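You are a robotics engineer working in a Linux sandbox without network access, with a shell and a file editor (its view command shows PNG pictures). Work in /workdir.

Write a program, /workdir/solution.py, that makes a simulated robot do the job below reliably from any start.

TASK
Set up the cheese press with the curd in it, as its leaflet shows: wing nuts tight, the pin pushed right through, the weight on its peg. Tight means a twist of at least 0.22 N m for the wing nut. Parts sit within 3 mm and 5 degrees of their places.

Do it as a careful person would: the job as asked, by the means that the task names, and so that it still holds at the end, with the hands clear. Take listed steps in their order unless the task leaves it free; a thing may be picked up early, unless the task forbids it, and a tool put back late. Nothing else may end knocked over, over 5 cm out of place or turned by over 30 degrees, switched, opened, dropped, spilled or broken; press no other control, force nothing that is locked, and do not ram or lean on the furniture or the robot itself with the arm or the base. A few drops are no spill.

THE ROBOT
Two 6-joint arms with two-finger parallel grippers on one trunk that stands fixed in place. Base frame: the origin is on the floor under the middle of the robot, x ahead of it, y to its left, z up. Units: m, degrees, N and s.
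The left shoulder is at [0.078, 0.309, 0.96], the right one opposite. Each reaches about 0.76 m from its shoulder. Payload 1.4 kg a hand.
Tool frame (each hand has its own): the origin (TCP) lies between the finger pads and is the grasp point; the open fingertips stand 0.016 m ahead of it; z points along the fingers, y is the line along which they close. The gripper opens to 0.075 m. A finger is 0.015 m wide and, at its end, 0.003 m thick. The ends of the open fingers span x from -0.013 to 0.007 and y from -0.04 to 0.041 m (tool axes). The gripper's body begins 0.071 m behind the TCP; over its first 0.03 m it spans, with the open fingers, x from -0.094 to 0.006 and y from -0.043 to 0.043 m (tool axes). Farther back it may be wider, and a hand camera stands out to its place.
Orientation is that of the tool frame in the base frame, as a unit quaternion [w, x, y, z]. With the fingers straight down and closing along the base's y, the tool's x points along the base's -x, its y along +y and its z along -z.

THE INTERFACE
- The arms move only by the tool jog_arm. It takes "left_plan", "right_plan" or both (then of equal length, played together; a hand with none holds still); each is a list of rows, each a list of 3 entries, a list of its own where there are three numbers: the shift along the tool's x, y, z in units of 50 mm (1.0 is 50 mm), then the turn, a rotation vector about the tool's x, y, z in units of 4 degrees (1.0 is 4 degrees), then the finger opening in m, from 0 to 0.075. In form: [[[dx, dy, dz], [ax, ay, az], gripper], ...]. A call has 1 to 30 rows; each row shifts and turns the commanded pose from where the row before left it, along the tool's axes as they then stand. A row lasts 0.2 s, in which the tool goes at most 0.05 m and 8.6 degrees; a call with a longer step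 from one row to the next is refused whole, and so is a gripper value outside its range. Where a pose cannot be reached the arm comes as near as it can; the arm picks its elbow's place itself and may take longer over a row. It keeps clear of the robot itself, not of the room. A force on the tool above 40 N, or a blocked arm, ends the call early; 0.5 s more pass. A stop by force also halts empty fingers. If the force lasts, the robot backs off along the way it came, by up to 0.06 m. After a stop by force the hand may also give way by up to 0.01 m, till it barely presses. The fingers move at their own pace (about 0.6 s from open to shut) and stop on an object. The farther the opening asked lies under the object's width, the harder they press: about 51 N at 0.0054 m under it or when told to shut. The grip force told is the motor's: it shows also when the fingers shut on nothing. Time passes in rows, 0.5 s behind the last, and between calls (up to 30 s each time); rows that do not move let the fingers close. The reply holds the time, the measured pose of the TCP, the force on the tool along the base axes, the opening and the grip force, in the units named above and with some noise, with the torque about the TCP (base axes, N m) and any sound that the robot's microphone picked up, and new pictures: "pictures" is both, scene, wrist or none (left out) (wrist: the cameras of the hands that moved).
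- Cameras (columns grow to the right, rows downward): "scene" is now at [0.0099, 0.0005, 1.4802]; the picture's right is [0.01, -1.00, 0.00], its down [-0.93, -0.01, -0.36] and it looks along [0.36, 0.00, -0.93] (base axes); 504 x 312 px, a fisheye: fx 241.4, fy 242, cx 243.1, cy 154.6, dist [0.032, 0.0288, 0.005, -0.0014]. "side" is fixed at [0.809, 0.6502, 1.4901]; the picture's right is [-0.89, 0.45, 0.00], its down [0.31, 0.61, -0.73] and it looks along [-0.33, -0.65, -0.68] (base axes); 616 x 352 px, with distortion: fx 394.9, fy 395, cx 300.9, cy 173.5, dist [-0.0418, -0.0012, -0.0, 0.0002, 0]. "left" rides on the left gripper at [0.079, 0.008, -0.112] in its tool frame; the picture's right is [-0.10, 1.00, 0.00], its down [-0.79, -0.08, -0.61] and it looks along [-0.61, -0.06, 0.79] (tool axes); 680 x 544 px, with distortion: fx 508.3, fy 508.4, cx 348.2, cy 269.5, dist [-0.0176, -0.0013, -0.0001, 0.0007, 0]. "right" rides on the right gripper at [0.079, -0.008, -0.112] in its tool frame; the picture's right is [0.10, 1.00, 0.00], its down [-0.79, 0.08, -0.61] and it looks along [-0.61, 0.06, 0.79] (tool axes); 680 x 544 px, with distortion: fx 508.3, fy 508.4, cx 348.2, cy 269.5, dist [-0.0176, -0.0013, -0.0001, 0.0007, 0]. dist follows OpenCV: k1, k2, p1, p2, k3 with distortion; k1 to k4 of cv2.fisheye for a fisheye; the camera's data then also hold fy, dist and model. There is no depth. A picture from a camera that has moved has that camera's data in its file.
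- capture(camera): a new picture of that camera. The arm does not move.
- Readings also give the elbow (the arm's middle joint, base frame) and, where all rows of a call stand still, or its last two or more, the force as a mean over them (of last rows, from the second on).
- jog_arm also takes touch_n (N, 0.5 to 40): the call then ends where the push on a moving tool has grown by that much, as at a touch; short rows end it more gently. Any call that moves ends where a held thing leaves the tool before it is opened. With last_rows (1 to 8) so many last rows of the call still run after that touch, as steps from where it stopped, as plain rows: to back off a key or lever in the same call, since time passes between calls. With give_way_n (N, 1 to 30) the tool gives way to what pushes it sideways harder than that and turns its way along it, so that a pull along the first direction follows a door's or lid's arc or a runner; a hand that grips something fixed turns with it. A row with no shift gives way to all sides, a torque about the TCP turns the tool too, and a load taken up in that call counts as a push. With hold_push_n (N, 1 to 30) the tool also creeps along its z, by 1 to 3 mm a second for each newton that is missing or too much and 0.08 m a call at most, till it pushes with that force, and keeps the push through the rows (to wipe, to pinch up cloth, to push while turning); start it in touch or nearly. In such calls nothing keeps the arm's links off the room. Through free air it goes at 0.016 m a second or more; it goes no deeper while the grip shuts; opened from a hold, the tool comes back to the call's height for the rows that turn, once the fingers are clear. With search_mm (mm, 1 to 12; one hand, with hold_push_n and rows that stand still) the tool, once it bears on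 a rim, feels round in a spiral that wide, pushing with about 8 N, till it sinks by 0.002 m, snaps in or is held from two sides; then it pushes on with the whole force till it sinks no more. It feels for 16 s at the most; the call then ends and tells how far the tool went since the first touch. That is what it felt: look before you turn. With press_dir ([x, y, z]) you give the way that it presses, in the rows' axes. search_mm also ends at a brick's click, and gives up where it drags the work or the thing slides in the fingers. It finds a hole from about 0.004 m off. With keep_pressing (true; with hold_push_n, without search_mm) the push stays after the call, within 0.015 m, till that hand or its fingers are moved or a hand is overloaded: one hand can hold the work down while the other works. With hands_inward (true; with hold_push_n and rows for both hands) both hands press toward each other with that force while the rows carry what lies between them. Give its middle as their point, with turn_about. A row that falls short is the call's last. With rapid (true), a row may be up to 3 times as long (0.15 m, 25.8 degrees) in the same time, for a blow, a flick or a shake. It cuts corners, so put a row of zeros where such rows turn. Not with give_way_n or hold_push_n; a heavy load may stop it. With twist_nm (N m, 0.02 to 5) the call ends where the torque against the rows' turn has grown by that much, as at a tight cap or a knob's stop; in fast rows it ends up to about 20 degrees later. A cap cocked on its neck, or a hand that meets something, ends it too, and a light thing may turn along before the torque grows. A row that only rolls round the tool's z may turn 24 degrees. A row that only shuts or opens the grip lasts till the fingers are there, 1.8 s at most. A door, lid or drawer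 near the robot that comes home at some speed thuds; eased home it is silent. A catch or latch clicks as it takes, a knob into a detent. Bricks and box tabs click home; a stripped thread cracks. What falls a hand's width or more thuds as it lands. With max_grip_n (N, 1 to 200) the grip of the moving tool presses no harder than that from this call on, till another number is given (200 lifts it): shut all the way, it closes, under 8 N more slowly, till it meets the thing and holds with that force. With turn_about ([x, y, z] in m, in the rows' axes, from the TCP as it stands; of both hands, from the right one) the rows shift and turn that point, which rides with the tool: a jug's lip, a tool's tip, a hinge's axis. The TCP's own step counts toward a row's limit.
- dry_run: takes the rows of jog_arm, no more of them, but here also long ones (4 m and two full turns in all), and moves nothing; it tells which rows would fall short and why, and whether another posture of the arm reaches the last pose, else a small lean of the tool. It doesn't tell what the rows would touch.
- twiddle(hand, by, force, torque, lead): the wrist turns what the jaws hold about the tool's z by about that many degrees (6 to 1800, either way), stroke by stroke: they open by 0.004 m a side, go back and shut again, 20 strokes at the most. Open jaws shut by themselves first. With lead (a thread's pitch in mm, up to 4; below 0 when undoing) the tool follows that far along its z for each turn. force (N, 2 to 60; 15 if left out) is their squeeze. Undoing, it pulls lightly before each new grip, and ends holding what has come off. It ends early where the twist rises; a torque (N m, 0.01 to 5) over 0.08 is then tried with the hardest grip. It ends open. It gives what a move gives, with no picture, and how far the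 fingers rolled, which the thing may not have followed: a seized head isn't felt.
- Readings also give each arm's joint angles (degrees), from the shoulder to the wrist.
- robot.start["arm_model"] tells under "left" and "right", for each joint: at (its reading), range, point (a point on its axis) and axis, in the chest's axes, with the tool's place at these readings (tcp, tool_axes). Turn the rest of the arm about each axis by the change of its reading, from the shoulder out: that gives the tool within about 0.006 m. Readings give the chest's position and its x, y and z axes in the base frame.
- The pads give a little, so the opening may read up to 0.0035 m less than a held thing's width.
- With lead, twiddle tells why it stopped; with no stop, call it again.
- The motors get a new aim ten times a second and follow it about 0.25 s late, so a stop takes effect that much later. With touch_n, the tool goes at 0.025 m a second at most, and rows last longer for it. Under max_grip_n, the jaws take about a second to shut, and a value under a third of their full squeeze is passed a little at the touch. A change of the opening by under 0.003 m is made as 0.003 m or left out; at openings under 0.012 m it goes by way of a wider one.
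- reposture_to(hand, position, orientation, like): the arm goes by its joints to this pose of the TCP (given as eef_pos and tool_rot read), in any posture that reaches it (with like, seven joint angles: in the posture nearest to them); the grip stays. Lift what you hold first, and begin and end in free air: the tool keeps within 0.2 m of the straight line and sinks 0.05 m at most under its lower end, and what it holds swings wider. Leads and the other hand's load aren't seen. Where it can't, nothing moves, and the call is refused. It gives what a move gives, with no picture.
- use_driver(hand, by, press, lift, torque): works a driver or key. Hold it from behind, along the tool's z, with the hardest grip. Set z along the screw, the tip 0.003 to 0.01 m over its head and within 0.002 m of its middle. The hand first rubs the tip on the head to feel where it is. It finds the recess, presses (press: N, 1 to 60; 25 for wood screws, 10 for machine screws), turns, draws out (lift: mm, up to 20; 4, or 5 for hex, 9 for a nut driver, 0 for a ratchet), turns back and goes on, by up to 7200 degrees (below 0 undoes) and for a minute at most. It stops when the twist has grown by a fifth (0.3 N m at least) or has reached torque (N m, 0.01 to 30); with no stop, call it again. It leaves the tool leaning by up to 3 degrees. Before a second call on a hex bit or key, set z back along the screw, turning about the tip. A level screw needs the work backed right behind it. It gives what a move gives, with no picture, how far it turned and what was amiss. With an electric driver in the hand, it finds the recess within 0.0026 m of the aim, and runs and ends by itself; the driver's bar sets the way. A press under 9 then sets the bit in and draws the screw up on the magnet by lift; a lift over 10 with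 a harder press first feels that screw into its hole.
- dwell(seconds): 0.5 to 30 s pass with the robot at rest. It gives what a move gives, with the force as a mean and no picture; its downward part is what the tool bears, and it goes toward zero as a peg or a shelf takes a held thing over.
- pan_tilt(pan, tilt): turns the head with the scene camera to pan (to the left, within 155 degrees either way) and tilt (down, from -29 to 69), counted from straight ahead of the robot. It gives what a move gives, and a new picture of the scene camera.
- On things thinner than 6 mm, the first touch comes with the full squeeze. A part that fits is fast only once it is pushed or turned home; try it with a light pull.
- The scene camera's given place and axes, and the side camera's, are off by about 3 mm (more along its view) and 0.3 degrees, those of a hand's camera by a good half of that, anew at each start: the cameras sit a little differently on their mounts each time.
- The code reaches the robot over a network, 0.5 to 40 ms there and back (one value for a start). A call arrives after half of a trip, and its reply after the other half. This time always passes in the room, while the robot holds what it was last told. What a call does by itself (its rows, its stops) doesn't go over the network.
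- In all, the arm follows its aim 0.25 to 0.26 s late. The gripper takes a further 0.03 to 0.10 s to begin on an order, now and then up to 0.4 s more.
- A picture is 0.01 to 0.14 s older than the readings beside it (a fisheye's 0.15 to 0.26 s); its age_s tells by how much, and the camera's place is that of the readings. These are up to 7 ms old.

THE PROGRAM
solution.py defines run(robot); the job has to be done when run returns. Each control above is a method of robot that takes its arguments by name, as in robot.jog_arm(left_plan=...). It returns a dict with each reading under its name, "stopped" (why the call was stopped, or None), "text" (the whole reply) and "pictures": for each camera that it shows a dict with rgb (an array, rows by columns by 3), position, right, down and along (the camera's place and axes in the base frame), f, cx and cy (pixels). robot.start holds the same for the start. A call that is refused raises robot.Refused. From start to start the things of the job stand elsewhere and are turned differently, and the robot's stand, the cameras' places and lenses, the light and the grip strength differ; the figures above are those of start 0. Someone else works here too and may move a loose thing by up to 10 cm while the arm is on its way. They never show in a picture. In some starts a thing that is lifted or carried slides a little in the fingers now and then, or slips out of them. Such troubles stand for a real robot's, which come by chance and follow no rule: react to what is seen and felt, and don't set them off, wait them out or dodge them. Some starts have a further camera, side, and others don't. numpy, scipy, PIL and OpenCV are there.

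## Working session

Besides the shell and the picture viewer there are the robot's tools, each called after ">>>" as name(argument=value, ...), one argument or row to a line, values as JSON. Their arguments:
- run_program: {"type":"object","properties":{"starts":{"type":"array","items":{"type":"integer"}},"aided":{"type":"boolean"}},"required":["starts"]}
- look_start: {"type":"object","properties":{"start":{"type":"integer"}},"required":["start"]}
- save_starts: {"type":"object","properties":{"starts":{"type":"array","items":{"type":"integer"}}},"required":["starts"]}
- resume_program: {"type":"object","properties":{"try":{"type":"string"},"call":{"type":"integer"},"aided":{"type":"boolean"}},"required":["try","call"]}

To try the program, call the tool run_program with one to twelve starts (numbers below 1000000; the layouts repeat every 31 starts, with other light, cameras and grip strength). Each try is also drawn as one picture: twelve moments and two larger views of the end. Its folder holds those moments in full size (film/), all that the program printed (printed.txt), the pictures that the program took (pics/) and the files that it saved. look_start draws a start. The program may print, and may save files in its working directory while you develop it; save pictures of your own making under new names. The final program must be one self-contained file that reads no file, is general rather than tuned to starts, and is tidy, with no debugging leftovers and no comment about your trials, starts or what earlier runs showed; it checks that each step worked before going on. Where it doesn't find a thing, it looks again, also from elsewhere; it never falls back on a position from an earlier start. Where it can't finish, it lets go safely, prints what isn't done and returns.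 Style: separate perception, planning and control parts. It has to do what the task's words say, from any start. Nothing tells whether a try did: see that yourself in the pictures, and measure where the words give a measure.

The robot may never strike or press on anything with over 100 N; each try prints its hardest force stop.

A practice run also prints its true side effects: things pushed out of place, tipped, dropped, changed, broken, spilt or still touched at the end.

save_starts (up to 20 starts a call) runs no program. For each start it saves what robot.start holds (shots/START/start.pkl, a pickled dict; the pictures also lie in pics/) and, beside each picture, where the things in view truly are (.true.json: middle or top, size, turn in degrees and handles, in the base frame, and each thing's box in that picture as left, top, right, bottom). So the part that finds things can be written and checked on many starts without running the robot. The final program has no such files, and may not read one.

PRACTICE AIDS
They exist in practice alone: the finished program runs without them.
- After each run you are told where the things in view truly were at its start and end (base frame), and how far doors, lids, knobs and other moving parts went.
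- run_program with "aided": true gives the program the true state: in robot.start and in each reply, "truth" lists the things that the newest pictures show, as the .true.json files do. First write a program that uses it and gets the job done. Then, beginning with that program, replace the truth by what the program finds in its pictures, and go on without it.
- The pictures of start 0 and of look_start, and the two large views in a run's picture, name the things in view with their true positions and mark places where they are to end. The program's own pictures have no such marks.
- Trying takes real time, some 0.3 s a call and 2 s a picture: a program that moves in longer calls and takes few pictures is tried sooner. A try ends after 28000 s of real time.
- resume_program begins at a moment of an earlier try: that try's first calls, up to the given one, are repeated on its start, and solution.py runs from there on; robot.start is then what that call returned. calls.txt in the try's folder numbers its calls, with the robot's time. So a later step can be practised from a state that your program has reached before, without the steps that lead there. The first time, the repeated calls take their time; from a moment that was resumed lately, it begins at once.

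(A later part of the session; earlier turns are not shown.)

```bash
cd /workdir; grep -v 'stops so far' runs/050_start33/printed.txt | sed -n 1,45p | cut -c1-200; grep -n 'stopped' runs/050_start33/printed.txt | cut -c1-300
```

```text
97 == CK 1parts call 40 cpu 44
98 == CK 2base call 41 cpu 44
98 drag right rod 52 way [-72.8  52.9   0. ] cost 8.0 z 60 from [481.5  34. ] 1.8 to [409.5  78.7] 10.8
102   v1 base fit 0.41 moved [2.1 4.1 0. ]
102   v2 catch base 0.40 moved [0.1 0.1 0. ]
105     stroke 28 miss [1.7 0.9 4.3]
105   v3 base fit 0.31 moved [5.3 6.6 0. ]
105   v4 catch base 0.30 moved [0.7 1.1 0. ]
105   reach False miss [ -0.8  -2.6 -36.8]
120   v5 base fit 0.37/0.33 moved [ 0.3 -0.   0. ]
120 inspect base True at [479.9  34.4 815.5] yaw 1.6 tilt 0.0
120 drag right rod 52 way [-72.8  52.9   0. ] cost 8.0 z 60 from [479.9  34.4] 1.6 to [407.9  79.2] 10.7
129   v6 base fit 0.38 moved [3.3 3.5 0. ]
129   v7 catch base 0.38 moved [0.6 0.7 0. ]
132     stroke 28 miss [ 3.3 -1.6 -0. ]
132   v8 base fit 0.26 moved [3.  4.3 0. ]
132   v9 catch base 0.46 moved [13.6 13.5  0. ]
135     stroke 28 miss [-0.4 -0.3  2.1]
135   v10 base fit 0.48 moved [-0.3 -1.6 -0. ]
138     stroke 0 miss [ 2.5  2.7 14.2]
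138   v11 base fit 0.51 moved [0. 3. 0.]
142     stroke 28 miss [-0.   0.2 -1.5]
142   v12 base fit 0.41 moved [ 0.5 -2.3  0. ]
142   v13 catch base 0.42 moved [0.3 0.5 0. ]
145     stroke 28 miss [-0.5  0.3 -1.3]
145   v14 base fit 0.39 moved [-0.4 -0.   0. ]
145   v15 catch base 0.45 moved [2.  2.4 0. ]
148     stroke 0 miss [ 1.2  2.7 11.6]
148   v16 base fit 0.49 moved [ 2.1  2.1 -0. ]
153     stroke 28 miss [ 0.7 -0.8  2.6]
153   v17 base fit 0.47 moved [ 0.5 -1.3 -0. ]
156 !! While bringing the base within reach: a move was stopped: stopped in row 8 (right hand): the force on the tool passed its limit at 40 N (the readings are from after the stop); the commanded pos
173   v18 base fit 0.78/0.48 moved [-0.4 -0.2  0. ]
173 inspect base True at [489.7  39.7 815.5] yaw 3.3 tilt 0.0
177 drag right rod 52 way [-64.7  47.    0. ] cost 8.0 z 60 from [489.7  39.7] 3.3 to [425.9  79.3] 11.5
184   v19 base fit 0.34 moved [1.5 3.3 0. ]
184   v20 catch base 0.36 moved [0.4 0.5 0. ]
188     stroke 28 miss [ 2.9 -1.6  0.5]
188   v21 base fit 0.29 moved [1.3 2.  0. ]
188   v22 catch base 0.32 moved [-0.3 -0.5  0. ]
188   reach False miss [ -0.7  -4.7 -29. ]
203   v23 base fit 0.35/0.37 moved [-0.   0.6  0. ]
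203 inspect base True at [486.8  38.3 815.5] yaw 3.5 tilt 0.0
203 drag right rod 52 way [-80.9  58.8   0. ] cost 8.0 z 60 from [486.8  38.3] 3.5 to [407.3  87.6] 14.1
213   v24 base fit 0.38 moved [4.6 4.9 0. ]
32:153   NOTE jog_arm stops so far: 1, the hardest at 40 N | stopped in row 8 (right hand): the force on the tool passed its limit at 40 N (the readings are from after the stop); the commanded pose is now the measured one
34:156 !! While bringing the base within reach: a move was stopped: stopped in row 8 (right hand): the force on the tool passed its limit at 40 N (the readings are from after the stop); the commanded pose is now the measured one.
135:315   NOTE jog_arm stops so far: 2, the hardest at 40 N | stopped in row 7 (right hand): the force on the tool passed its limit at 40 N (the readings are from after the stop); the commanded pose is now the measured one
137:319 !! While bringing the base within reach: a move was stopped: stopped in row 7 (right hand): the force on the tool passed its limit at 40 N (the readings are from after the stop); the commanded pose is now the measured one.
```

```bash
cd /workdir; awk '$1>=810 && $1<=2075' runs/050_start47/printed.txt | grep -E 'turn |screw|twist|!!|NOTE|CK|confirm' | sed -E 's/ lag .*//; s/NOTE jog_arm //; s/\(the readings.*//' | cut -c1-110 | awk '{printf "%s | ", $0} /screw|CK|!!/{print ""}' | tr -s ' ' | cut -c1-330
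```

```text
810 == CK 11nut call 517 cpu 131 | 
810 turn right pinch 1 cost 3.0 tilt 15 angle 128 | 843 screw False angle 128 gap 6.54 | 
843 turn right pinch 1 cost 3.3 tilt 15 angle 181 | 870 screw False angle 181 gap 6.27 | 
870 turn right pinch 1 cost 3.3 tilt 15 angle 182 | 895 screw False angle 182 gap 5.54 | 
895 turn right pinch 1 cost 3.3 tilt 15 angle 181 | 921 screw False angle 181 gap 4.86 | 
921 turn right pinch 1 cost 3.3 tilt 15 angle 181 | 954 screw False angle 181 gap 4.55 | 
954 turn right pinch 1 cost 3.0 tilt 15 angle 180 | 979 screw False angle 180 gap 3.88 | 
979 turn right pinch 1 cost 3.3 tilt 15 angle 181 | 1005 screw False angle 181 gap 3.20 | 
1005 turn right pinch 1 cost 3.3 tilt 15 angle 181 | 1030 screw False angle 181 gap 2.51 | 
1030 turn right pinch 1 cost 3.3 tilt 15 angle 181 | 1055 screw False angle 181 gap 1.84 | 
1055 turn right pinch 1 cost 3.3 tilt 15 angle 181 | 1087 screw False angle 181 gap 1.22 | 
1087 turn right pinch 1 cost 3.3 tilt 15 angle 181 | 1126 screw False angle 181 gap 0.59 | 
1126 turn right pinch 1 cost 3.3 tilt 15 angle 181 | 1166 screw False angle 181 gap 0.09 | 
1166 turn right pinch 1 cost 3.3 tilt 15 angle 182 | 1180 stopped in row 27 (right hand): the held thing left the tool; the commanded pose is now the measured on | 1193 twist -0.19 read 0.1 | 1194 twist -0.26 read 0.09 | 1195 twist -0.23 read 0.15 | 1196 twist -0.23 read 0.08 | 1197 twist -0.18 read 0.12 | 1198 twist -0.17 read 
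1211 turn right pinch 2 cost 4.1 tilt 15 angle 170 | 1215 !! While tightening the nut: the nut is not on its rod. | 
1231 turn right pinch 2 cost 4.0 tilt 15 angle 148 | 1253 stopped in row 7 (right hand): the torque grew by the amount asked; the commanded pose is now the measu | 1258 twist 0.04 read 0.21 | 1260 twist 0.28 read 0.37 | 1264 screw True angle 148 gap -0.22 | 
1265 == CK 12nut call 747 cpu 165 | 
1370 confirm nut True fit 0.55 local [ 52.2 -0.5 143.5] | 1373 == CK 13nut call 833 cpu 182 | 
1373 turn left pinch 1 cost 2.5 tilt 15 angle 138 | 1403 screw False angle 138 gap 6.85 | 
1403 turn right pinch 1 cost 2.7 tilt 30 angle 91 | 1427 screw False angle 91 gap 6.57 | 
1427 turn left pinch 1 cost 2.5 tilt 15 angle 93 | 1457 screw False angle 93 gap 6.30 | 
1457 turn right pinch 1 cost 2.7 tilt 30 angle 89 | 1481 screw False angle 89 gap 6.04 | 
1481 turn left pinch 1 cost 2.5 tilt 15 angle 93 | 1504 screw False angle 93 gap 5.53 | 
1504 turn right pinch 1 cost 2.7 tilt 30 angle 88 | 1528 screw False angle 88 gap 5.28 | 
1528 turn left pinch 1 cost 2.5 tilt 15 angle 94 | 1551 screw False angle 94 gap 5.02 | 
1551 turn right pinch 1 cost 2.7 tilt 30 angle 88 | 1574 screw False angle 88 gap 5.06 | 
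1574 turn left pinch 1 cost 2.5 tilt 15 angle 85 | 1597 screw False angle 85 gap 4.35 | 
1597 turn right pinch 1 cost 2.7 tilt 30 angle 98 | 1620 screw False angle 98 gap 3.86 | 
1620 turn left pinch 1 cost 2.5 tilt 15 angle 94 | 1688 screw False angle 94 gap 3.63 | 
1688 turn right pinch 1 cost 2.7 tilt 30 angle 87 | 1712 screw False angle 87 gap 3.47 | 
1712 turn left pinch 1 cost 2.5 tilt 15 angle 87 | 1734 screw False angle 87 gap 3.00 | 
1734 turn right pinch 1 cost 2.7 tilt 30 angle 95 | 1765 screw False angle 95 gap 2.85 | 
1765 turn left pinch 1 cost 2.5 tilt 15 angle 93 | 1828 screw False angle 93 gap 2.40 | 
1828 turn right pinch 1 cost 2.7 tilt 30 angle 87 | 1858 screw False angle 87 gap 2.12 | 
1858 turn left pinch 1 cost 2.5 tilt 15 angle 95 | 1881 screw False angle 95 gap 1.70 | 
1881 turn right pinch 1 cost 2.7 tilt 30 angle 86 | 1904 screw False angle 86 gap 1.45 | 
1904 turn left pinch 1 cost 2.5 tilt 15 angle 95 | 1927 screw False angle 95 gap 0.98 | 
1927 turn right pinch 1 cost 2.7 tilt 30 angle 86 | 1950 screw False angle 86 gap 0.82 | 
1950 turn left pinch 1 cost 2.5 tilt 15 angle 94 | 1979 screw False angle 94 gap 0.40 | 
1979 turn right pinch 1 cost 2.7 tilt 30 angle 86 | 2005 screw False angle 86 gap 0.36 | 
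2005 turn left pinch 1 cost 2.5 tilt 15 angle 95 | 2035 screw False angle 95 gap -0.23 | 
2035 turn right pinch 1 cost 2.7 tilt 30 angle 87 | 2058 stopped in row 23 (right hand): the held thing left the tool; the commanded pose is now the measured on | 2068 twist 0.80 read 0.14 | 2072 screw True angle 87 gap -0.19 | 
2073 == CK 14nut call 1240 cpu 228 | 
```

```bash
cd /workdir; awk '$1>=2286 && $1<=2450' runs/050_start47/printed.txt | cut -c1-170 | grep -v 'stroke'
```

```text
2286 == CK 16lever call 1388 cpu 262
2300   v448 pin fit 0.68/0.65 moved [-0.   0.   0.1]
2300 inspect pin True at [ 339.8 -378.5  757.6] yaw -76.5 tilt 89.8
2300 plan pin right pinch 2 cost 6.1 tilt 2
2306   v449 pin fit 0.66 moved [ 0.1 -0.6 -0.5]
2308   v450 pin fit 0.63 moved [ 0.1 -0.  -0.6]
2310   v451 pin fit 0.69 moved [-0.8 -0.2  1.6]
2310   reach True miss [-0.1 -0.6  1.6]
2313   grip right gap 17.4 force 14.8
2315   v452 catch pin 0.63 moved [-1.1 -0.7  2.7]
2318   v453 catch base 0.57 moved [ -3.3 -19.3   0.5]
2318   v454 pin fit 0.52 lift 53.8/37 aside [19.1  0.   0.5] tilt 4.9 inhand [-0.8 -0.4 -1.7][-0.3  0.2 -0.1] base [-0.5  0.   1.9]
2325   v455 catch base 0.61 moved [-2.1 -0.8  1. ]
2325   v456 pin fit 0.65/0.44 lift 58.9/37 aside [-5.   0.  -4.1] tilt 3.5 inhand [-0.4 -0.5 -2.8][-0.5 -1.7 -0.2] base [-2.9  0.5  0.1]
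2330   v457 pin fit 0.65/0.46 lift 49.9/37 aside [-2.6  0.  -2.3] tilt 0.5 inhand [-0.1 -0.   0.5][0.  0.1 0.2] base [-3.4  3.4  0.1]
2332   v458 pin fit 0.58/0.46 lift 42.1/37 aside [-0.5  0.  -1.6] tilt 0.6 inhand [ 0.  -0.   0.8][-0.  -0.1  0.3] base [-4.  4. -0.]
2335   v459 pin fit 0.62/0.47 lift 45.4/37 aside [-1.5  0.   0.9] tilt 0.4 inhand [ 0.9 -0.   0.2][ 0.  -0.3  0.3] base [-4.1  2.8 -0.2]
2338   v460 pin fit 0.60/0.49 lift 44.2/37 aside [1.1 0.  0.3] tilt 0.6 inhand [ 1.  -0.1  0. ][-0.  -0.2  0.4] base [-4.3  2.4 -0. ]
2341   v461 pin fit 0.57/0.45 lift 30.2/37 aside [-1.4  0.   0.1] tilt 0.7 inhand [ 1.1 -0.  -0.4][-0.1  0.  -0.1] base [-3.8  2.2 -0.3]
2341   v462 pin fit 0.59/0.46 lift 29.9/37 aside [-1.7  0.   0.7] tilt 0.6 inhand [ 0.9 -0.  -0.1][-0.1 -0.1 -0.1] base [-3.7  3.2 -0.4]
2350   v463 catch base 0.40 moved [ 0.4 -0.1 -0. ]
2350   v464 pin fit 0.35/0.47 lift 13.2/37 aside [0.  0.  4.3] tilt 4.7 inhand [ 1.1 -0.1 -0.1][-0.   0.4  0.1] base [ 0.6  0.3 -0.2]
2354 level left pinch 1 cost 0.8 with gap 0.8
2358   v465 lever fit 0.63 moved [-0.4  4.5 -0. ]
2361   v466 lever fit 0.62 moved [-0.2  1.1 -0. ]
2363   v467 lever fit 0.60 moved [-0.2  1.6 -0.1]
2366   v468 lever fit 0.60 moved [-0.1  3.  -0.2]
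2370   v469 lever fit 0.63 moved [ 0.5 -0.4  0.1]
2373   v470 lever fit 0.53 moved [-1.1  1.1  0.5]
2377   v471 lever fit 0.63 moved [ 1.1 -1.3 -0.5]
2380   v472 lever fit 0.63 moved [-0.1 -0.1 -0.1]
2382   v473 lever fit 0.59 moved [-0.4  0.7 -0. ]
2382   reach True miss [-2.5  0.6 -1. ]
2385   grip left gap 6.7 force 37.7
2385   v474 lever fit 0.67 moved [ 0.3  0.6 -0.1]
2396     settle [ 0.8  0.1 -1.2]
2403   v475 pin fit 0.00/0.52 lift -0.4/37 aside [-14.8   0.   -4.2] tilt 2.6 inhand [ 1.  -0.1 -0.2][-0.4  0.3  0.2] base [ 1.  15.2  0.1]
2413   v476 pin fit 0.35/0.53 lift 0.2/37 aside [-13.3   0.   -2.3] tilt 3.5 inhand [ 0.7 -0.1  0.2][-0.3  0.3  0.4] base [ 0.8 13.1  1.2]
2413   v477 pin fit 0.30/0.52 lift 0.2/37 aside [-13.5   0.   -2.3] tilt 3.4 inhand [ 0.6 -0.1  0.2][-0.4  0.3  0.3] base [ 0.1 13.3  1.3]
2422   v478 pin fit 0.43/0.51 lift -0.1/37 aside [-13.3   0.   -5.3] tilt 0.6 inhand [ 0.5 -0.1  0.4][-0.5  0.1  0.2] base [-0.3 12.4  1.2]
2431   v479 pin fit 0.42/0.52 lift -0.0/37 aside [-13.3   0.   -5.7] tilt 0.7 inhand [ 0.5 -0.1  0.4][-0.5 -0.1  0.4] base [-0.6 12.6  1.2]
2439   v480 pin fit 0.43/0.49 lift -0.1/37 aside [-13.4   0.   -5.9] tilt 0.4 inhand [ 0.6 -0.1  0.3][-0.6  0.   0.4] base [-0.7 12.5  1.2]
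2445   v481 catch pin 0.24 moved [-11.6   7.    0.7]
2445 confirm pin True fit 0.10 local [-41.4 -12.2  46.9]
2448 == CK 17pin call 1486 cpu 287
```

```bash
cd /workdir; export OMP_NUM_THREADS=1 OPENBLAS_NUM_THREADS=1; AT="(0,0,-20)" S=380 python dev/hv.py 050_start47 460:45 462:45 464:45 475:45
```

```text
(no output)
```

View /workdir/tmp/a.png

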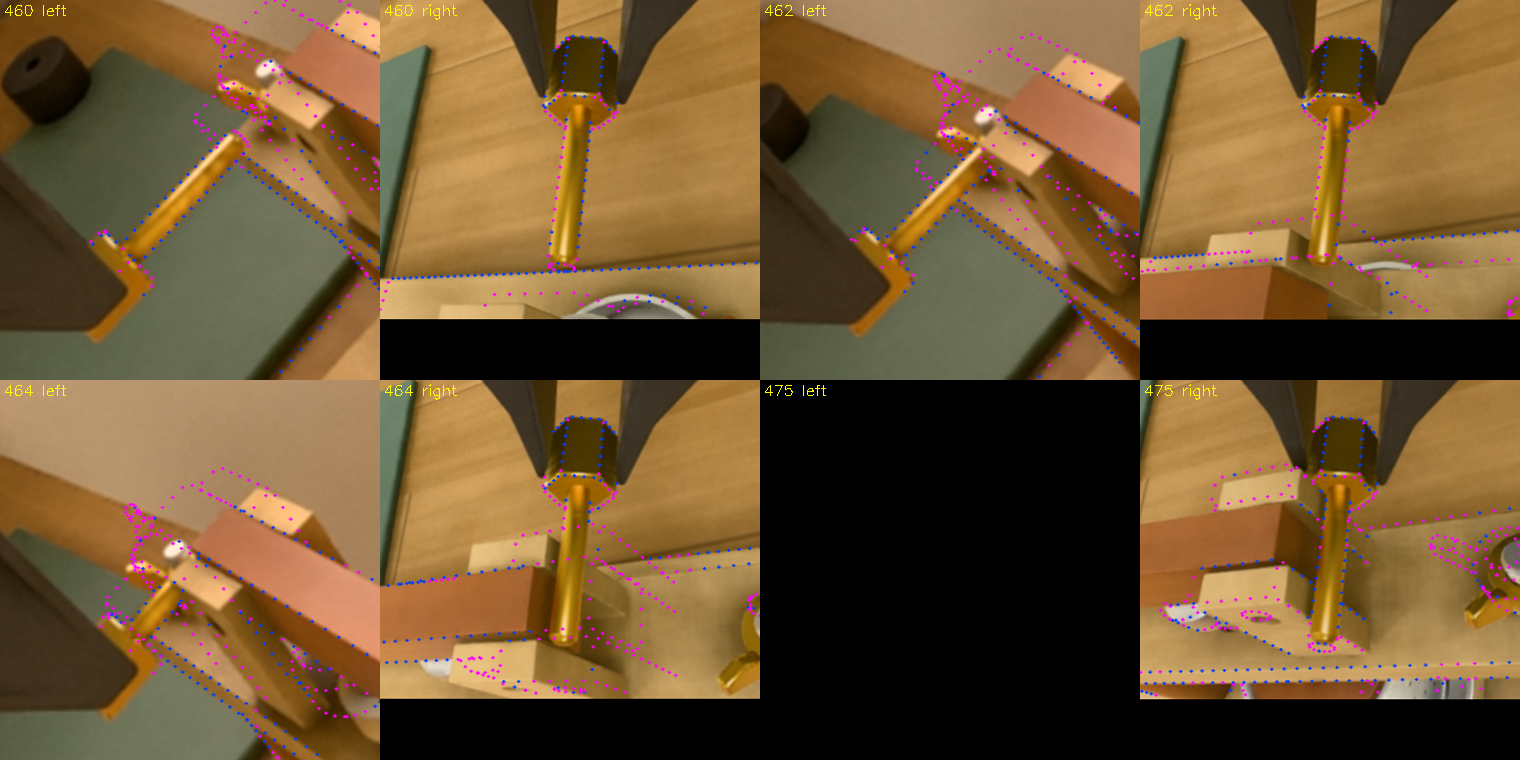

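```bash
cd /workdir; cat src/22_view.py; sed -n 1,75p src/20_frames.py
```

```text
class Lens:
    def __init__(self, picture):
        self.size = np.array(picture["rgb"].shape[1::-1])
        self.focal = np.array([picture["f"], picture.get("fy", picture["f"])])
        self.centre = np.array([picture["cx"], picture["cy"]])
        self.dist, self.fisheye = np.array(picture.get("dist", np.zeros(5))), picture.get("model") == "fisheye"

    def project(self, points):
        """Pixels of points given in the camera's axes."""
        depth = np.maximum(points[..., 2], MM)
        x, y, k = points[..., 0] / depth, points[..., 1] / depth, self.dist.tolist()
        square = x * x + y * y
        if self.fisheye:
            radius = np.sqrt(square) + 1e-9
            angle = np.arctan(radius)
            square = angle * angle
            scale = angle / radius * (1 + square * (k[0] + square * (k[1] + square * (k[2] + square * k[3]))))
            u, v = x * scale, y * scale
        else:
            square = np.minimum(square, 2)
            scale = 1 + square * (k[0] + square * (k[1] + square * k[4])) + 2 * k[2] * y + 2 * k[3] * x
            u, v = x * scale + k[3] * square, y * scale + k[2] * square
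        return np.stack([u, v], axis=-1) * self.focal + self.centre

    def shows(self, pixels, border=3):
        return np.all((pixels > border) & (pixels < self.size - 1 - border), axis=-1)

    def index(self, points):
        """The pixel of each point, counted row by row; what lies outside falls on the border."""
        pixels = np.clip(self.project(points) + 0.5, 0, self.size - 1).astype(np.int32)
        return pixels[..., 1] * self.size[0] + pixels[..., 0]

    def covered(self, bodies, grow):
        """Mask of what these bodies, posed in the camera's axes, cover."""
        mask = np.zeros(self.size[::-1], np.uint8)
        for corners in (carry(pose, solid.corners) for shape, pose in bodies for solid in shape.solids):
            if corners[:, 2].min() > 0.02:
                cv2.fillConvexPoly(mask, cv2.convexHull(self.project(corners).round().astype(np.int32)), 1)
        return cv2.dilate(mask, np.ones((2 * grow + 1,) * 2, np.uint8))


def sample(image, pixels, method=cv2.INTER_LINEAR):
    rows = np.asarray(pixels, np.float32).reshape(-1, pixels.shape[-2], 2)
    return cv2.remap(image, rows, None, method).reshape(pixels.shape[:-1] + image.shape[2:])


class Outline:
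    """The edges of a posed shape that face an eye.

    corners lie on the sharp solid, points on its rounded edges; out is nought except on the rim.
    """

    def __init__(self, shape, pose, eye):
        eye = carry(inverse(pose), eye)
        corners, tangents, first, second = shape.edges.transpose(1, 0, 2)
        facing = [np.sum(normal * (eye - corners), axis=1) > 0 for normal in (first, second)]
        rim, keep, mean = (facing[0] ^ facing[1])[:, None], facing[0] | facing[1], first + second
        out = unit(np.cross(tangents, eye - corners))
        out *= np.sign(np.sum(out * mean, axis=1))[:, None]
        core = mean / (1 + np.sum(first * second, axis=1))[:, None]
        points = corners + shape.softs[:, None] * (np.where(rim, out, unit(mean)) - core)
        trust = np.where(rim[:, 0], 1, 1 / (1 + (shape.softs / MM) ** 2))

        centres, axes, radii = shape.stations[:, :3], shape.stations[:, 3:6], shape.stations[:, 6:]
        sideways = np.cross(axes, eye - centres)
        sine = np.minimum(np.abs(radii) / np.maximum(norm(sideways)[:, None], 1e-6), 1)
        sideways, seen = unit(sideways), sine[:, 0] < 1
        spokes = np.sign(radii) * sideways * np.sqrt(1 - sine ** 2) + np.cross(sideways, axes) * sine
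        flanks = (centres + spokes * np.abs(radii))[seen]

        self.corners, self.points = (carry(pose, np.vstack([p[keep], flanks])) for p in (corners, points))
        self.tangents = spin(pose, np.vstack([tangents[keep], axes[seen]]))
        self.out = spin(pose, np.vstack([(out * rim)[keep], spokes[seen]]))
        self.trust = np.r_[trust[keep], np.ones(len(flanks))]


def in_sight(points, eye, bodies, grow):
    clear, rays = np.ones(len(points), bool), eye - points - 0.045 * unit(eye - points)
    for shape, pose in bodies:
        back = inverse(pose)
        clear &= ~shape.crossed(carry(back, points), spin(back, rays), grow)
    return clear


# Brightness, redness and yellowness of each stuff against the table's wood: mean and spread.
TINTS = {"wood": ((0, 0, 0), (0.16, 0.011, 0.06)),
         "pale": ((0, -0.04, -0.03), (0.23, 0.015, 0.07)),
         "green": ((-0.17, -0.243, -0.25), (0.2, 0.022, 0.065)),
         "red": ((-0.25, 0.112, 0.01), (0.27, 0.038, 0.12)),
         "brass": ((-0.2, -0.12, 0.22), (0.31, 0.047, 0.17)),
         "grey": ((0.22, -0.109, -0.3), (0.24, 0.018, 0.07)),
         "dark": ((-0.62, -0.096, -0.26), (0.13, 0.017, 0.055))}
STUFFS = [*TINTS, "glare"]
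UNKNOWN = len(STUFFS)


def tints(rgb):
    return np.log(rgb.astype(np.float32) + 60) @ np.float32([[0.3, 1, 0], [0.6, -1.25, 1], [0.1, 0.25, -1]])


def wood_tint(views):
    """The table's tint in one camera: it is the reddest of the large surfaces."""
    points, found = grid(spaced(0.33, 0.62, 0.01), spaced(-0.5, 0.5, 0.01), [TABLE_TOP]), []
    for view in views:
        pixels = view.project(points)
        found.append(tints(sample(cv2.blur(view.rgb, (3, 3)), pixels)[view.lens.shows(pixels)
                                                                      & view.unhidden(points, [])]))
    found = np.vstack(found)
    low, high = np.percentile(found[:, 1], [72, 95])
    tint = np.median(found[(found[:, 1] >= low) & (found[:, 1] <= high)], axis=0)
    for _ in range(3):
        tint = np.median(found[np.all(np.abs(found - tint) < [0.5, 0.018, 0.15], axis=1)], axis=0)
    return tint


class View:
    """A picture, the camera that took it and the arms as they stood."""

    FAINT = 0.018

    def __init__(self, picture, camera, postures):
        self.lens, self.camera, self.postures = Lens(picture), camera, dict(postures)
        self.rgb = np.asarray(picture["rgb"])
        tone = cv2.GaussianBlur(np.log(self.rgb.astype(np.float32) + 25), (0, 0), 0.6)
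        tone = tone @ np.float32([[0.4, 1.0, 0.35], [0.45, -1.0, 0.35], [0.15, 0, -0.7]])
        dx, dy = (cv2.Scharr(tone, cv2.CV_32F, *order) / 32 for order in ((1, 0), (0, 1)))
        xx, xy, yy = np.sum(dx * dx, axis=2), np.sum(dx * dy, axis=2), np.sum(dy * dy, axis=2)
        self.slopes = np.dstack([xx + yy, xx - yy, 2 * xy]).astype(np.float16)

    def labels(self, wood):
        """Each pixel's stuff; unknown on the hands and on the picture's border."""
        tint = (tints(cv2.GaussianBlur(self.rgb, (0, 0), 0.8)) - wood).astype(np.float32)
        best, labels = np.full(tint.shape[:2], np.inf), np.zeros(tint.shape[:2], np.uint8)
        for label, (mean, spread) in enumerate(np.float32(list(TINTS.values()))):
            cost = (6 + np.square(tint - mean) @ spread ** -2) * np.prod(spread) ** 0.22
            labels[cost < best], best = label, np.minimum(cost, best)
        labels[(self.rgb[..., 0] > 250) & (labels != STUFFS.index("red"))] = STUFFS.index("glare")
        labels[(self.rgb[..., 1] > 236) | (self.rgb[..., 2] > 200)] = STUFFS.index("grey")
        labels[self.covered([body for posture in self.postures.values() for body in posture.bodies()], 5)] = UNKNOWN
        labels[[0, -1]] = labels[:, [0, -1]] = UNKNOWN
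        return labels

    def covered(self, bodies, grow):
        back = inverse(self.pose())
        return self.lens.covered([(shape, back @ pose) for shape, pose in bodies], grow) > 0

    def pose(self):
        return self.camera.pose(self.postures)

    def project(self, points):
        return self.lens.project(carry(inverse(self.pose()), points))

    def unhidden(self, points, things, held_by=None):
        """Which points neither a thing nor a hand covers."""
        eye = self.pose()[:3, 3]
        clear = in_sight(points, eye, [(t.shape, t.pose(self.postures)) for t in things], -0.4 * MM)
        for hand, posture in self.postures.items():
            clear &= in_sight(points, eye, posture.bodies(), (0.3 if hand == held_by else 2) * MM)
        return clear

    def edges_of(self, thing, things):
        """The thing's visible edge points with their pixels, normals in the picture, weights and ways out."""
        line = Outline(thing.shape, thing.pose(self.postures), self.pose()[:3, 3])
        pixels = self.project(line.points)
        keep = self.lens.shows(pixels)
        keep[keep] = self.unhidden(line.corners[keep], {thing, *things}, thing.parent)
        along = self.project(line.points[keep] + line.tangents[keep] * thing.shape.step) - pixels[keep]
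        weights = line.trust[keep] * np.minimum(1, norm(along) / 6)
        return line.points[keep], pixels[keep], unit(along[:, ::-1] * [1, -1]), weights, line.out[keep]

    def edges_near(self, pixels, normals, reach):
        """Offsets and clearness of the four best edges across each normal."""
        steps = np.arange(-reach - 1, reach + 2)
        lines = pixels[:, None] + steps[:, None] * normals[:, None]
        low, high = np.maximum(lines.min(axis=(0, 1)) - 3, 0).astype(int), (lines.max(axis=(0, 1)) + 4).astype(int)
        slopes = sample(self.slopes[low[1]:high[1], low[0]:high[0]].astype(np.float32), lines - low, cv2.INTER_CUBIC)
        doubled = np.c_[normals[:, 0] ** 2 - normals[:, 1] ** 2, 2 * normals[:, 0] * normals[:, 1]]
        across = np.sum(slopes[..., 1:] * doubled[:, None], axis=2)
        power = np.sqrt(np.maximum(slopes[..., 0] + across, 0) / 2)
        before, here, after = power[:, :-2], power[:, 1:-1], power[:, 2:]
        aligned = np.clip(2.5 * across / (np.abs(slopes[..., 0]) + 1e-9) - 1.2, 0, 1)[:, 1:-1]
        clear = here ** 2 / (here ** 2 + self.FAINT ** 2) * aligned * ((here > before) & (here >= after))
        offsets = steps[1:-1] + np.clip((after - before) / (2 * (2 * here - before - after) + 1e-9), -0.5, 0.5)
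        best = np.argsort(-clear, axis=1)[:, :4]
        return np.take_along_axis(offsets, best, 1), np.take_along_axis(clear, best, 1)


class Match:
    """The edges of one thing in one view, with the picture's edges near them."""

    def __init__(self, view, thing, things, reach):
        self.view, self.thing = view, thing
        self.points, pixels, normals, self.weights, out = view.edges_of(thing, things)
        if self.weights.sum() < 6:
            return
        self.offsets, self.clear = view.edges_near(pixels, normals, reach)
        moved = view.project(self.points + 0.1 * MM * np.eye(3)[:, None]) - pixels
        slope = np.sum(moved * normals, axis=2).T / (0.1 * MM)
        self.rows, self.swell = np.hstack([slope, np.cross(self.points, slope)]), np.sum(slope * out, axis=1)

    def pull(self, moved, width):
        """Where each edge point is drawn to, and how surely."""
        near = self.clear * np.exp(-0.5 * ((self.offsets - moved[:, None]) / width) ** 2)
        total = near.sum(axis=1)
        return np.sum(near * self.offsets, axis=1) / (total + 1e-9), total / (total + 0.15)

    def weighted(self, weights):
        """The rows times their weights, less what a slightly thicker or thinner outline would explain."""
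        share = weights * self.swell
        return self.rows.T * weights - np.outer(self.rows.T @ share, share) / (share @ self.swell + (0.25 * MM) ** -2)

    def supported(self):
        return self.weights @ np.max(self.clear * np.exp(-0.5 * (self.offsets / 1.3) ** 2), axis=1)


def support(matches):
    """The share of the edges that the pictures bear out."""
    return sum(match.supported() for match in matches) / (sum(match.weights.sum() for match in matches) + 8)


def matches_of(views, seen, things, reach):
    matches = [Match(view, thing, things, reach) for view in views for thing in seen]
    return [match for match in matches if match.weights.sum() >= 6]


def adjust(views, seen, free, things=(), reaches=(8, 4, 3)):
    """Changes the free errors till the edges of the seen things lie on those in the views."""
    ends = np.cumsum([len(error.value) for error in free])
    slots = {error: slice(end - len(error.value), end) for error, end in zip(free, ends)}
    stiffness = np.concatenate([error.spread for error in free]) ** -2
    for reach in reaches:
        matches, rows = matches_of(views, seen, things, reach), []
        for match in matches:
            twist = np.zeros((6, ends[-1]))
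            for sign, frame in ((1, match.thing), (-1, match.view.camera)):
                for error, lever in frame.levers(match.view.postures):
                    if error in slots:
                        twist[:, slots[error]] += sign * lever
            rows.append(twist)
        value, step = np.concatenate([error.value for error in free]), np.zeros(ends[-1])
        for width in np.geomspace(reach / 2, max(0.8, reach / 5), 6):
            normal, drive = np.diag(stiffness), -stiffness * value
            for match, twist in zip(matches, rows):
                target, sure = match.pull(match.rows @ (twist @ step), width)
                weights = match.weights * sure * min(1, 80 / match.weights.sum()) / max(1, width / 2) ** 2
                weighted = match.weighted(weights)
                normal += twist.T @ (weighted @ match.rows) @ twist
                drive += twist.T @ (weighted @ target)
            step = np.linalg.solve(normal, drive)
        for error in free:
            error.value = error.value + step[slots[error]]
    return np.linalg.inv(normal)


# ======================================================================================
# Perception
# ======================================================================================

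def spread_of(shift_mm, turn_deg):
    return np.r_[np.broadcast_to(shift_mm, 3) * MM, np.broadcast_to(turn_deg, 3) * DEG]


class Error:
    """Small unknown corrections, and how large they are expected to be."""

    def __init__(self, spread):
        self.spread, self.value = np.array(spread, float), np.zeros(len(spread))


class Frame:
    """A pose in a parent's axes, known up to an error about a pivot.

    The parent is None (the room), another Frame, a Posture, or the name of the hand that holds it.
    """

    def __init__(self, guess, spread, parent=None, pivot=(0, 0, 0)):
        self.assume(guess, spread, parent, pivot)

    def assume(self, guess, spread, parent=None, pivot=(0, 0, 0)):
        self.guess, self.error, self.parent, self.pivot = guess, Error(spread), parent, np.array(pivot, float)

    def recentre(self):
        """Takes the present pose as the guess for further fits."""
        self.assume(self.local(), self.error.spread, self.parent, self.pivot)

    def local(self):
        return self.stepped(self.error.value)

    def stepped(self, steps):
        return shift(steps[..., :3]) @ turn(steps[..., 3:], carry(self.guess, self.pivot)) @ self.guess

    def carrier(self, postures):
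        return postures[self.parent] if self.parent in HANDS else self.parent

    def pose(self, postures=None):
        parent = self.carrier(postures)
        return parent.pose(postures) @ self.local() if parent else self.local()

    def levers(self, postures):
        """For each error on the way to the room, the twist that it gives this frame."""
        parent = self.carrier(postures)
        axes = parent.pose(postures)[:3, :3] if parent else np.eye(3)
        pivot = carry(self.pose(postures), self.pivot)
        own = np.block([[axes, np.cross(pivot, axes.T).T], [np.zeros((3, 3)), axes]])
        return [(self.error, own)] + (parent.levers(postures) if parent else [])


class Thing(Frame):
    def __init__(self, kind, guess, spread, parent=None):
        self.kind, self.shape = kind, SHAPES[kind]
        super().__init__(guess, spread, parent, self.shape.middle)

    def assume(self, guess, spread, parent=None, pivot=None):
        self.shape = self.shape if parent in HANDS else SHAPES[self.kind]
        super().assume(guess, spread, parent, self.shape.middle if pivot is None else pivot)

    def middle(self, postures=None):
        return carry(self.pose(postures), self.shape.middle)


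class Limb:
    """How an arm's true joint angles, its stand and its camera's mount differ from what is read.

    The readings are about right for the fingertips at a usual working place, so a joint's offset
    turns the hand there without shifting it.
    """

    PLAY = np.array([0.15, 0.05, 0, 0.03, 0.1, 0.1]) * DEG
```

```bash
cd /workdir; sed -n 75,139p src/20_frames.py; sed -n 1,135p src/24_search.py
```

```text
    PLAY = np.array([0.15, 0.05, 0, 0.03, 0.1, 0.1]) * DEG
    SAG = np.array([0, 0.13, 0, 0.16, 0.16, 0]) * DEG
    SLACK = np.array([0, 0, 0, 0.12, 0.2, 0]) * DEG

    def __init__(self, start, hand):
        self.hand, self.side = hand, 1 if hand == "left" else -1
        self.reckoned, self.chain = Chain(start, hand), Chain(start, hand, self.stand)
        usual = np.array([0.4, 0.3 * self.side, 0.9])
        screws = self.reckoned.screws(self.reckoned.solve(pose_of(tool_axes(0, 0), usual)))
        self.drift = screws[:3] + np.cross(screws[3:].T, usual).T
        self.offsets = Error(np.array([0.6, 0.8, 1.5, 3, 2, 2]) * DEG)
        lean = turn(np.array([0.16 * self.side, -0.63, 0]) * DEG, self.reckoned.foot)
        self.footing = Frame(lean, spread_of(3, [0.4, 0.4, 0.01]), pivot=usual)
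        mount = inverse(read_tool(start, hand)) @ read_camera(start["pictures"][hand])
        self.camera = Frame(mount, spread_of(1.7, 0.17), hand)

    def errors(self):
        return [self.offsets, self.footing.error, self.camera.error]

    def stand(self):
        return shift(-self.drift @ self.offsets.value) @ self.footing.local()

    def bend(self, joints, heading):
        """True minus read angles: fixed offsets, gear play behind the last motion, and sag."""
        centre = carry(self.chain.tool(joints), [-0.04, 0, -0.14])
        load = self.chain.screws(joints).T @ np.r_[-12 * Z, np.cross(centre, -12 * Z)]
        return self.offsets.value - self.PLAY * heading + self.SAG * load + self.SLACK * np.tanh(load / 0.08)


class Posture:
    """An arm as it stood at one reading."""

    def __init__(self, limb, joints, heading, gap):
        self.limb, self.read, self.gap = limb, joints, gap
        self.strain = limb.bend(joints, heading) - limb.offsets.value
        self.error = Error(np.array([0.1, 0.06, 0.06, 0.17, 0.17, 0.17]) * DEG)
        self.known = None, None

    def joints(self):
        return self.read + self.strain + self.limb.offsets.value + self.error.value

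    def pose(self, postures=None):
        state = np.r_[self.joints(), self.limb.footing.error.value]
        if not np.array_equal(state, self.known[0]):
            self.known = state, self.limb.chain.tool(self.joints())
        return self.known[1]

    def levers(self, postures):
        screws = self.limb.chain.screws(self.joints())
        unshifted = screws - np.vstack([self.limb.drift, np.zeros((3, 6))])
        return [(self.error, screws), (self.limb.offsets, unshifted)] + self.limb.footing.levers(postures)

    def bodies(self):
        return hand_bodies(self.pose(), self.gap)


def read_tool(reading, hand):
    w, x, y, z = reading[hand + "_tool_rot"]
    return pose_of(Rotation.from_quat([x, y, z, w]).as_matrix(), reading[hand + "_eef_pos"])


def read_camera(picture):
    axes = np.array([picture["right"], picture["down"], picture["along"]]).T
    return pose_of(Rotation.from_matrix(axes).as_matrix(), picture["position"])



def climb(score, spread, rng, rounds=7, count=80):
    """The best step near nought, by drawing steps from a cloud that follows the better ones."""
    mean, cloud = np.zeros(len(spread)), np.diag(np.square(spread))
    for _ in range(rounds):
        steps = mean + rng.normal(size=(count, len(mean))) @ np.linalg.cholesky(cloud).T
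        steps[0] = mean
        best = steps[np.argsort(-score(steps, mean))[:count // 8]]
        cloud, mean = 0.35 * cloud + 0.65 * (best - mean).T @ (best - mean) / len(best), best.mean(axis=0)
    return mean


def at_most(rows, count):
    """Every so many of the rows, and for how many each stands."""
    picked = np.linspace(0, len(rows) - 1, min(count, len(rows))).astype(int)
    return rows[picked], len(rows) / max(len(picked), 1)


def likeness(stuff):
    """How much each label speaks for a stuff."""
    akin = {"pale": {"brass": 0.2, "wood": -0.5}, "brass": {"pale": 0, "dark": 0, "red": -0.3},
            "red": {"dark": -0.2}, "grey": {"dark": -0.2}, "green": {"dark": 0}}.get(stuff, {})
    return np.float32([1 if other == stuff else akin.get(other, -0.8) for other in TINTS] + [0, 0])


class Sheet:
    """What is not yet explained in a view: its pixels' stuffs and the run of its edges."""

    def __init__(self, view, wood, floor=None):
        self.view, self.labels = view, view.labels(wood)
        if floor is not None:
            inside = np.zeros(self.labels.shape, np.uint8)
            inside.ravel()[view.lens.index(carry(inverse(view.pose()), floor))] = 1
            inside[[0, -1]] = inside[:, [0, -1]] = 0
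            self.labels[cv2.morphologyEx(inside, cv2.MORPH_CLOSE, np.ones((25, 25), np.uint8)) == 0] = UNKNOWN
        slopes = view.slopes.astype(np.float32)
        runs = slopes[..., 1:] / (slopes[..., :1] + 0.03 ** 2) * (self.labels != UNKNOWN)[..., None]
        self.runs = (127 * cv2.GaussianBlur(runs, (0, 0), 1.3)).astype(np.int8)

    def explain(self, thing):
        """Blots a thing out; what may lie on a flat one is kept."""
        covered = self.view.covered([(thing.shape, thing.pose(self.view.postures))], 2)
        if thing.kind in FLAT:
            shares = np.bincount(self.labels[covered], minlength=UNKNOWN + 1)
            covered &= ((shares > 0.12 * shares[:UNKNOWN].sum()) | (likeness(thing.shape.stuff) >= 0))[self.labels]
        self.runs[covered], self.labels[covered] = 0, UNKNOWN

    def colour_score(self, shape, poses, count=100):
        """Pixels for and against the shape's stuff under it, for poses in the camera's axes; and their sum."""
        eye = inverse(poses[0])[:3, 3]
        shown = np.sum((eye - shape.tinted[:, 0]) * shape.tinted[:, 1], axis=1) > 0
        if shape.shiny:
            shown &= spin(self.view.pose() @ poses[0], shape.tinted[:, 1])[:, 2] > 0.2
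        skin, share = at_most(shape.tinted[shown], count)
        points = carry(poses, skin[:, 0])
        areas = np.maximum(-np.sum(points * spin(poses, skin[:, 1]), axis=-1), 0) / np.maximum(points[..., 2], 0.05) ** 3
        areas *= share * (1.5 * shape.step * self.view.lens.focal[0]) ** 2
        labels = self.labels.ravel()[self.view.lens.index(points)]
        return np.sum(areas * likeness(shape.stuff)[labels], axis=1), np.sum(areas[0] * (labels[0] != UNKNOWN))

    def scores(self, shape, poses, count=120):
        """The same with its edges as well; its stuff just outside of its rim speaks against it."""
        line, lens = Outline(shape, np.eye(4), inverse(poses[0])[:3, 3]), self.view.lens
        rows, share = at_most(np.c_[line.points, line.tangents, line.out, line.trust], count)
        along = np.subtract(*lens.project(carry(poses[0], np.array([rows[:, :3] + rows[:, 3:6] * shape.step,
                                                                    rows[:, :3]])))) @ [1, 1j]
        weights = 6 * share * rows[:, 9] * np.abs(along)
        across = -np.exp(2j * np.angle(along))
        index = lens.index(carry(poses, rows[:, :3]))
        runs, known = self.runs.reshape(-1, 2)[index], self.labels.ravel()[index] != UNKNOWN
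        fits = ((runs[..., 0] * across.real + runs[..., 1] * across.imag) / 127 - 0.1) * known
        colour, area = self.colour_score(shape, poses)
        outside = (rows[:, :3] + 0.005 * rows[:, 6:9])[norm(rows[:, 6:9]) > 0]
        eye = np.broadcast_to(inverse(poses[0])[:3, 3], outside.shape)
        outside = outside[~shape.crossed(eye, 2 * (outside - eye), 0.003)]
        spilt = self.labels.ravel()[lens.index(carry(poses, outside))] == STUFFS.index(shape.stuff)
        colour = colour - 0.7 * area * spilt.sum(axis=1) / (len(outside) + 1)
        for point, stuff in shape.marks:
            spots = self.labels.ravel()[lens.index(carry(poses, point + grid(*[both(1.5 * MM)] * 2, [0])))]
            colour += area / len(shape.marks) * np.mean((spots == STUFFS.index(stuff)) - 0.3 * (spots < UNKNOWN), 1)
        return colour + fits @ weights, area + 0.5 * weights @ known[0]


FREE, LEVEL = spread_of(4, 8), spread_of([5, 5, 0.05], [0.02, 0.02, 5])
LOCATED = spread_of([3, 3, 1.2], [1.5, 1.5, 4])


class Search:
    """Finds things on the table by their colours and edges in a set of views."""

    CELL = 0.006
    LEVELS = np.array([0.005, 0.014, 0.023, 0.031, 0.041, 0.054, 0.075])

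    def __init__(self, scene, sheets, cells):
        self.scene, self.sheets = scene, sheets
        self.low, self.cells = cells.min(axis=0) - 0.16, cells
        self.size = tuple(np.round((cells.max(axis=0) + 0.16 - self.low) / self.CELL).astype(int) + 1)
        self.ground = scene.ground(cells)
        voxels = np.dstack([np.repeat(cells[:, None], len(self.LEVELS), 1), self.ground[:, None] + self.LEVELS])
        self.pixels = [s.view.lens.index(carry(inverse(s.view.pose()), voxels)) for s in sheets]

    def slots(self, places):
        return tuple(np.moveaxis(np.round((places - self.low) / self.CELL).astype(int), -1, 0))

    def evidence(self, stuff):
        """For each cell and level, how well the views agree that this stuff is there."""
        labels = np.array([sheet.labels.ravel()[pixels] for sheet, pixels in zip(self.sheets, self.pixels)])
        volume = np.zeros(self.size + (len(self.LEVELS),), np.float32)
        volume[self.slots(self.cells)] = likeness(stuff)[labels].sum(axis=0) / (np.sum(labels != UNKNOWN, axis=0) + 1)
        return volume

    def guesses(self, kind):
        """Resting poses that fill the evidence and leave little of it round them; some for each rest."""
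        shape, poses = SHAPES[kind], []
        volume = self.evidence(shape.stuff)
        strength = cv2.blur(volume.max(axis=2), (2, 2))[self.slots(self.cells)]
        seeds = np.argsort(-strength)[:2500]
        seeds = seeds[strength[seeds] >= min(0.3 * strength.max(), strength.max())]
        for number, down in enumerate(RESTS[kind]):
            rest, found = resting(kind, down), []
            patterns = [(np.maximum(volume, -0.2), *self.pattern(shape, rest))]
            if kind == "base":
                studs = np.c_[STUDS * MM, np.full(4, 0.031)]
                patterns.append((cv2.dilate(self.evidence("red"), np.ones((2, 2))), studs, np.full(4, 0.25)))
            upright = kind in ROUND and not down[0]
            for yaw in [0] if upright else spaced(0, 2 * np.pi, min(0.5, 0.008 / shape.reach + 0.02)):
                scores = sum(self.gather(filled, seeds, spin(turn(Z * yaw), probes)) @ weights
                             for filled, probes, weights in patterns)
                found += [(scores[i], seeds[i], yaw) for i in np.argsort(-scores)[:60 if upright else 8]]
            kept = []
            for _, cell, yaw in sorted(found, reverse=True)[:400]:
                pose = shift([*self.cells[cell], self.ground[cell]]) @ turn(Z * yaw) @ rest
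                near = [other for other in kept if norm(carry(other, shape.middle) - carry(pose, shape.middle)) < 0.025]
                if len(kept) < (3 if number else 6) and len(near) < 2 and all(unlike(kind, pose, o) for o in near):
```

```bash
cd /workdir; export OMP_NUM_THREADS=1 OPENBLAS_NUM_THREADS=1; cat dev/viz.py | head -40; S=520 N=2 python dev/hv.py 050_start39 264:w; cp tmp/a.png tmp/b.png; S=520 N=2 python dev/hv.py 050_start58 103:w; cp tmp/a.png tmp/c.png;  S=520 N=2 python dev/hv.py 050_start47 455:w; python -c "
import cv2, numpy as np
ims=[cv2.imread(f'tmp/{n}.png') for n in 'bca']; print([i.shape for i in ims]); w=ims[0].shape[1]//2
cv2.imwrite('tmp/a.png', np.hstack([np.vstack([i[:,:w], i[:,w:]]) for i in ims]))"
```

```text
from lib import *
import pickle
np.set_printoptions(suppress=True,precision=2,linewidth=170)
def overlay(view,seen,things=(),centre=None,half=None,size=400,flip=True,label='',dots=True,hand=False):
    """crop around 3D centre (half in m) or whole picture"""
    img=view.rgb[...,::-1]
    if centre is None:
        s=size/img.shape[1]; uv=np.array([img.shape[1]/2,img.shape[0]/2]); H=int(img.shape[0]*s)
    else:
        uv=view.project(np.array([centre]))[0]; r=half*view.lens.focal[0]/norm(view.pose()[:3,3]-centre); s=size/(2*r); H=size
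    f=-1 if flip and not view.lens.fisheye else 1
    A=np.array([[f*s,0,size/2-f*s*uv[0]],[0,f*s,H/2-f*s*uv[1]]])
    im=cv2.warpAffine(np.ascontiguousarray(img),A,(size,H),flags=cv2.INTER_CUBIC)
    def dot(px,c):
        for p in px@A[:,:2].T+A[:,2]: cv2.circle(im,(int(p[0]*16),int(p[1]*16)),16,c,-1,cv2.LINE_AA,4)
    if dots:
      for t in seen:
        P,px,n,*_=view.edges_of(t,things)
        if not len(P): continue
        o,c=view.edges_near(px,n,3); good=np.max(c*(np.abs(o)<1),axis=1)>0.2
        dot(px[good],(255,60,0)); dot(px[~good],(255,0,255))
    if hand:
        for p in view.postures.values():
            for sh,T in p.bodies():
                P=Outline(sh,T,view.pose()[:3,3]).points; dot(view.project(P).clip(-1e3,2e3),(0,255,255))
    cv2.putText(im,label,(3,15),0,0.5,(0,255,255),1)
    return im
def sheet(ims,n,path='/workdir/tmp/a.png'):
    h=max(i.shape[0] for i in ims); w=max(i.shape[1] for i in ims)
    ims=[cv2.copyMakeBorder(i,0,h-i.shape[0],0,w-i.shape[1],0) for i in ims]
    while len(ims)%n: ims.append(ims[0]*0)
    cv2.imwrite(path,np.vstack([np.hstack(ims[i:i+n]) for i in range(0,len(ims),n)]))
KIND={'cheese press base':'base','whey dish':'dish','cheese mould':'mould','cheese curd':'curd','round follower':'follower','press pillar':'pillar','press bridge':'bridge','press plunger':'plunger','press lever':'lever','pivot pin':'pin','iron weight':'weight','wing nut':'nut','lever board':'board','curd board':'board'}
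[(416, 1040, 3), (416, 1040, 3), (416, 1040, 3)]
```

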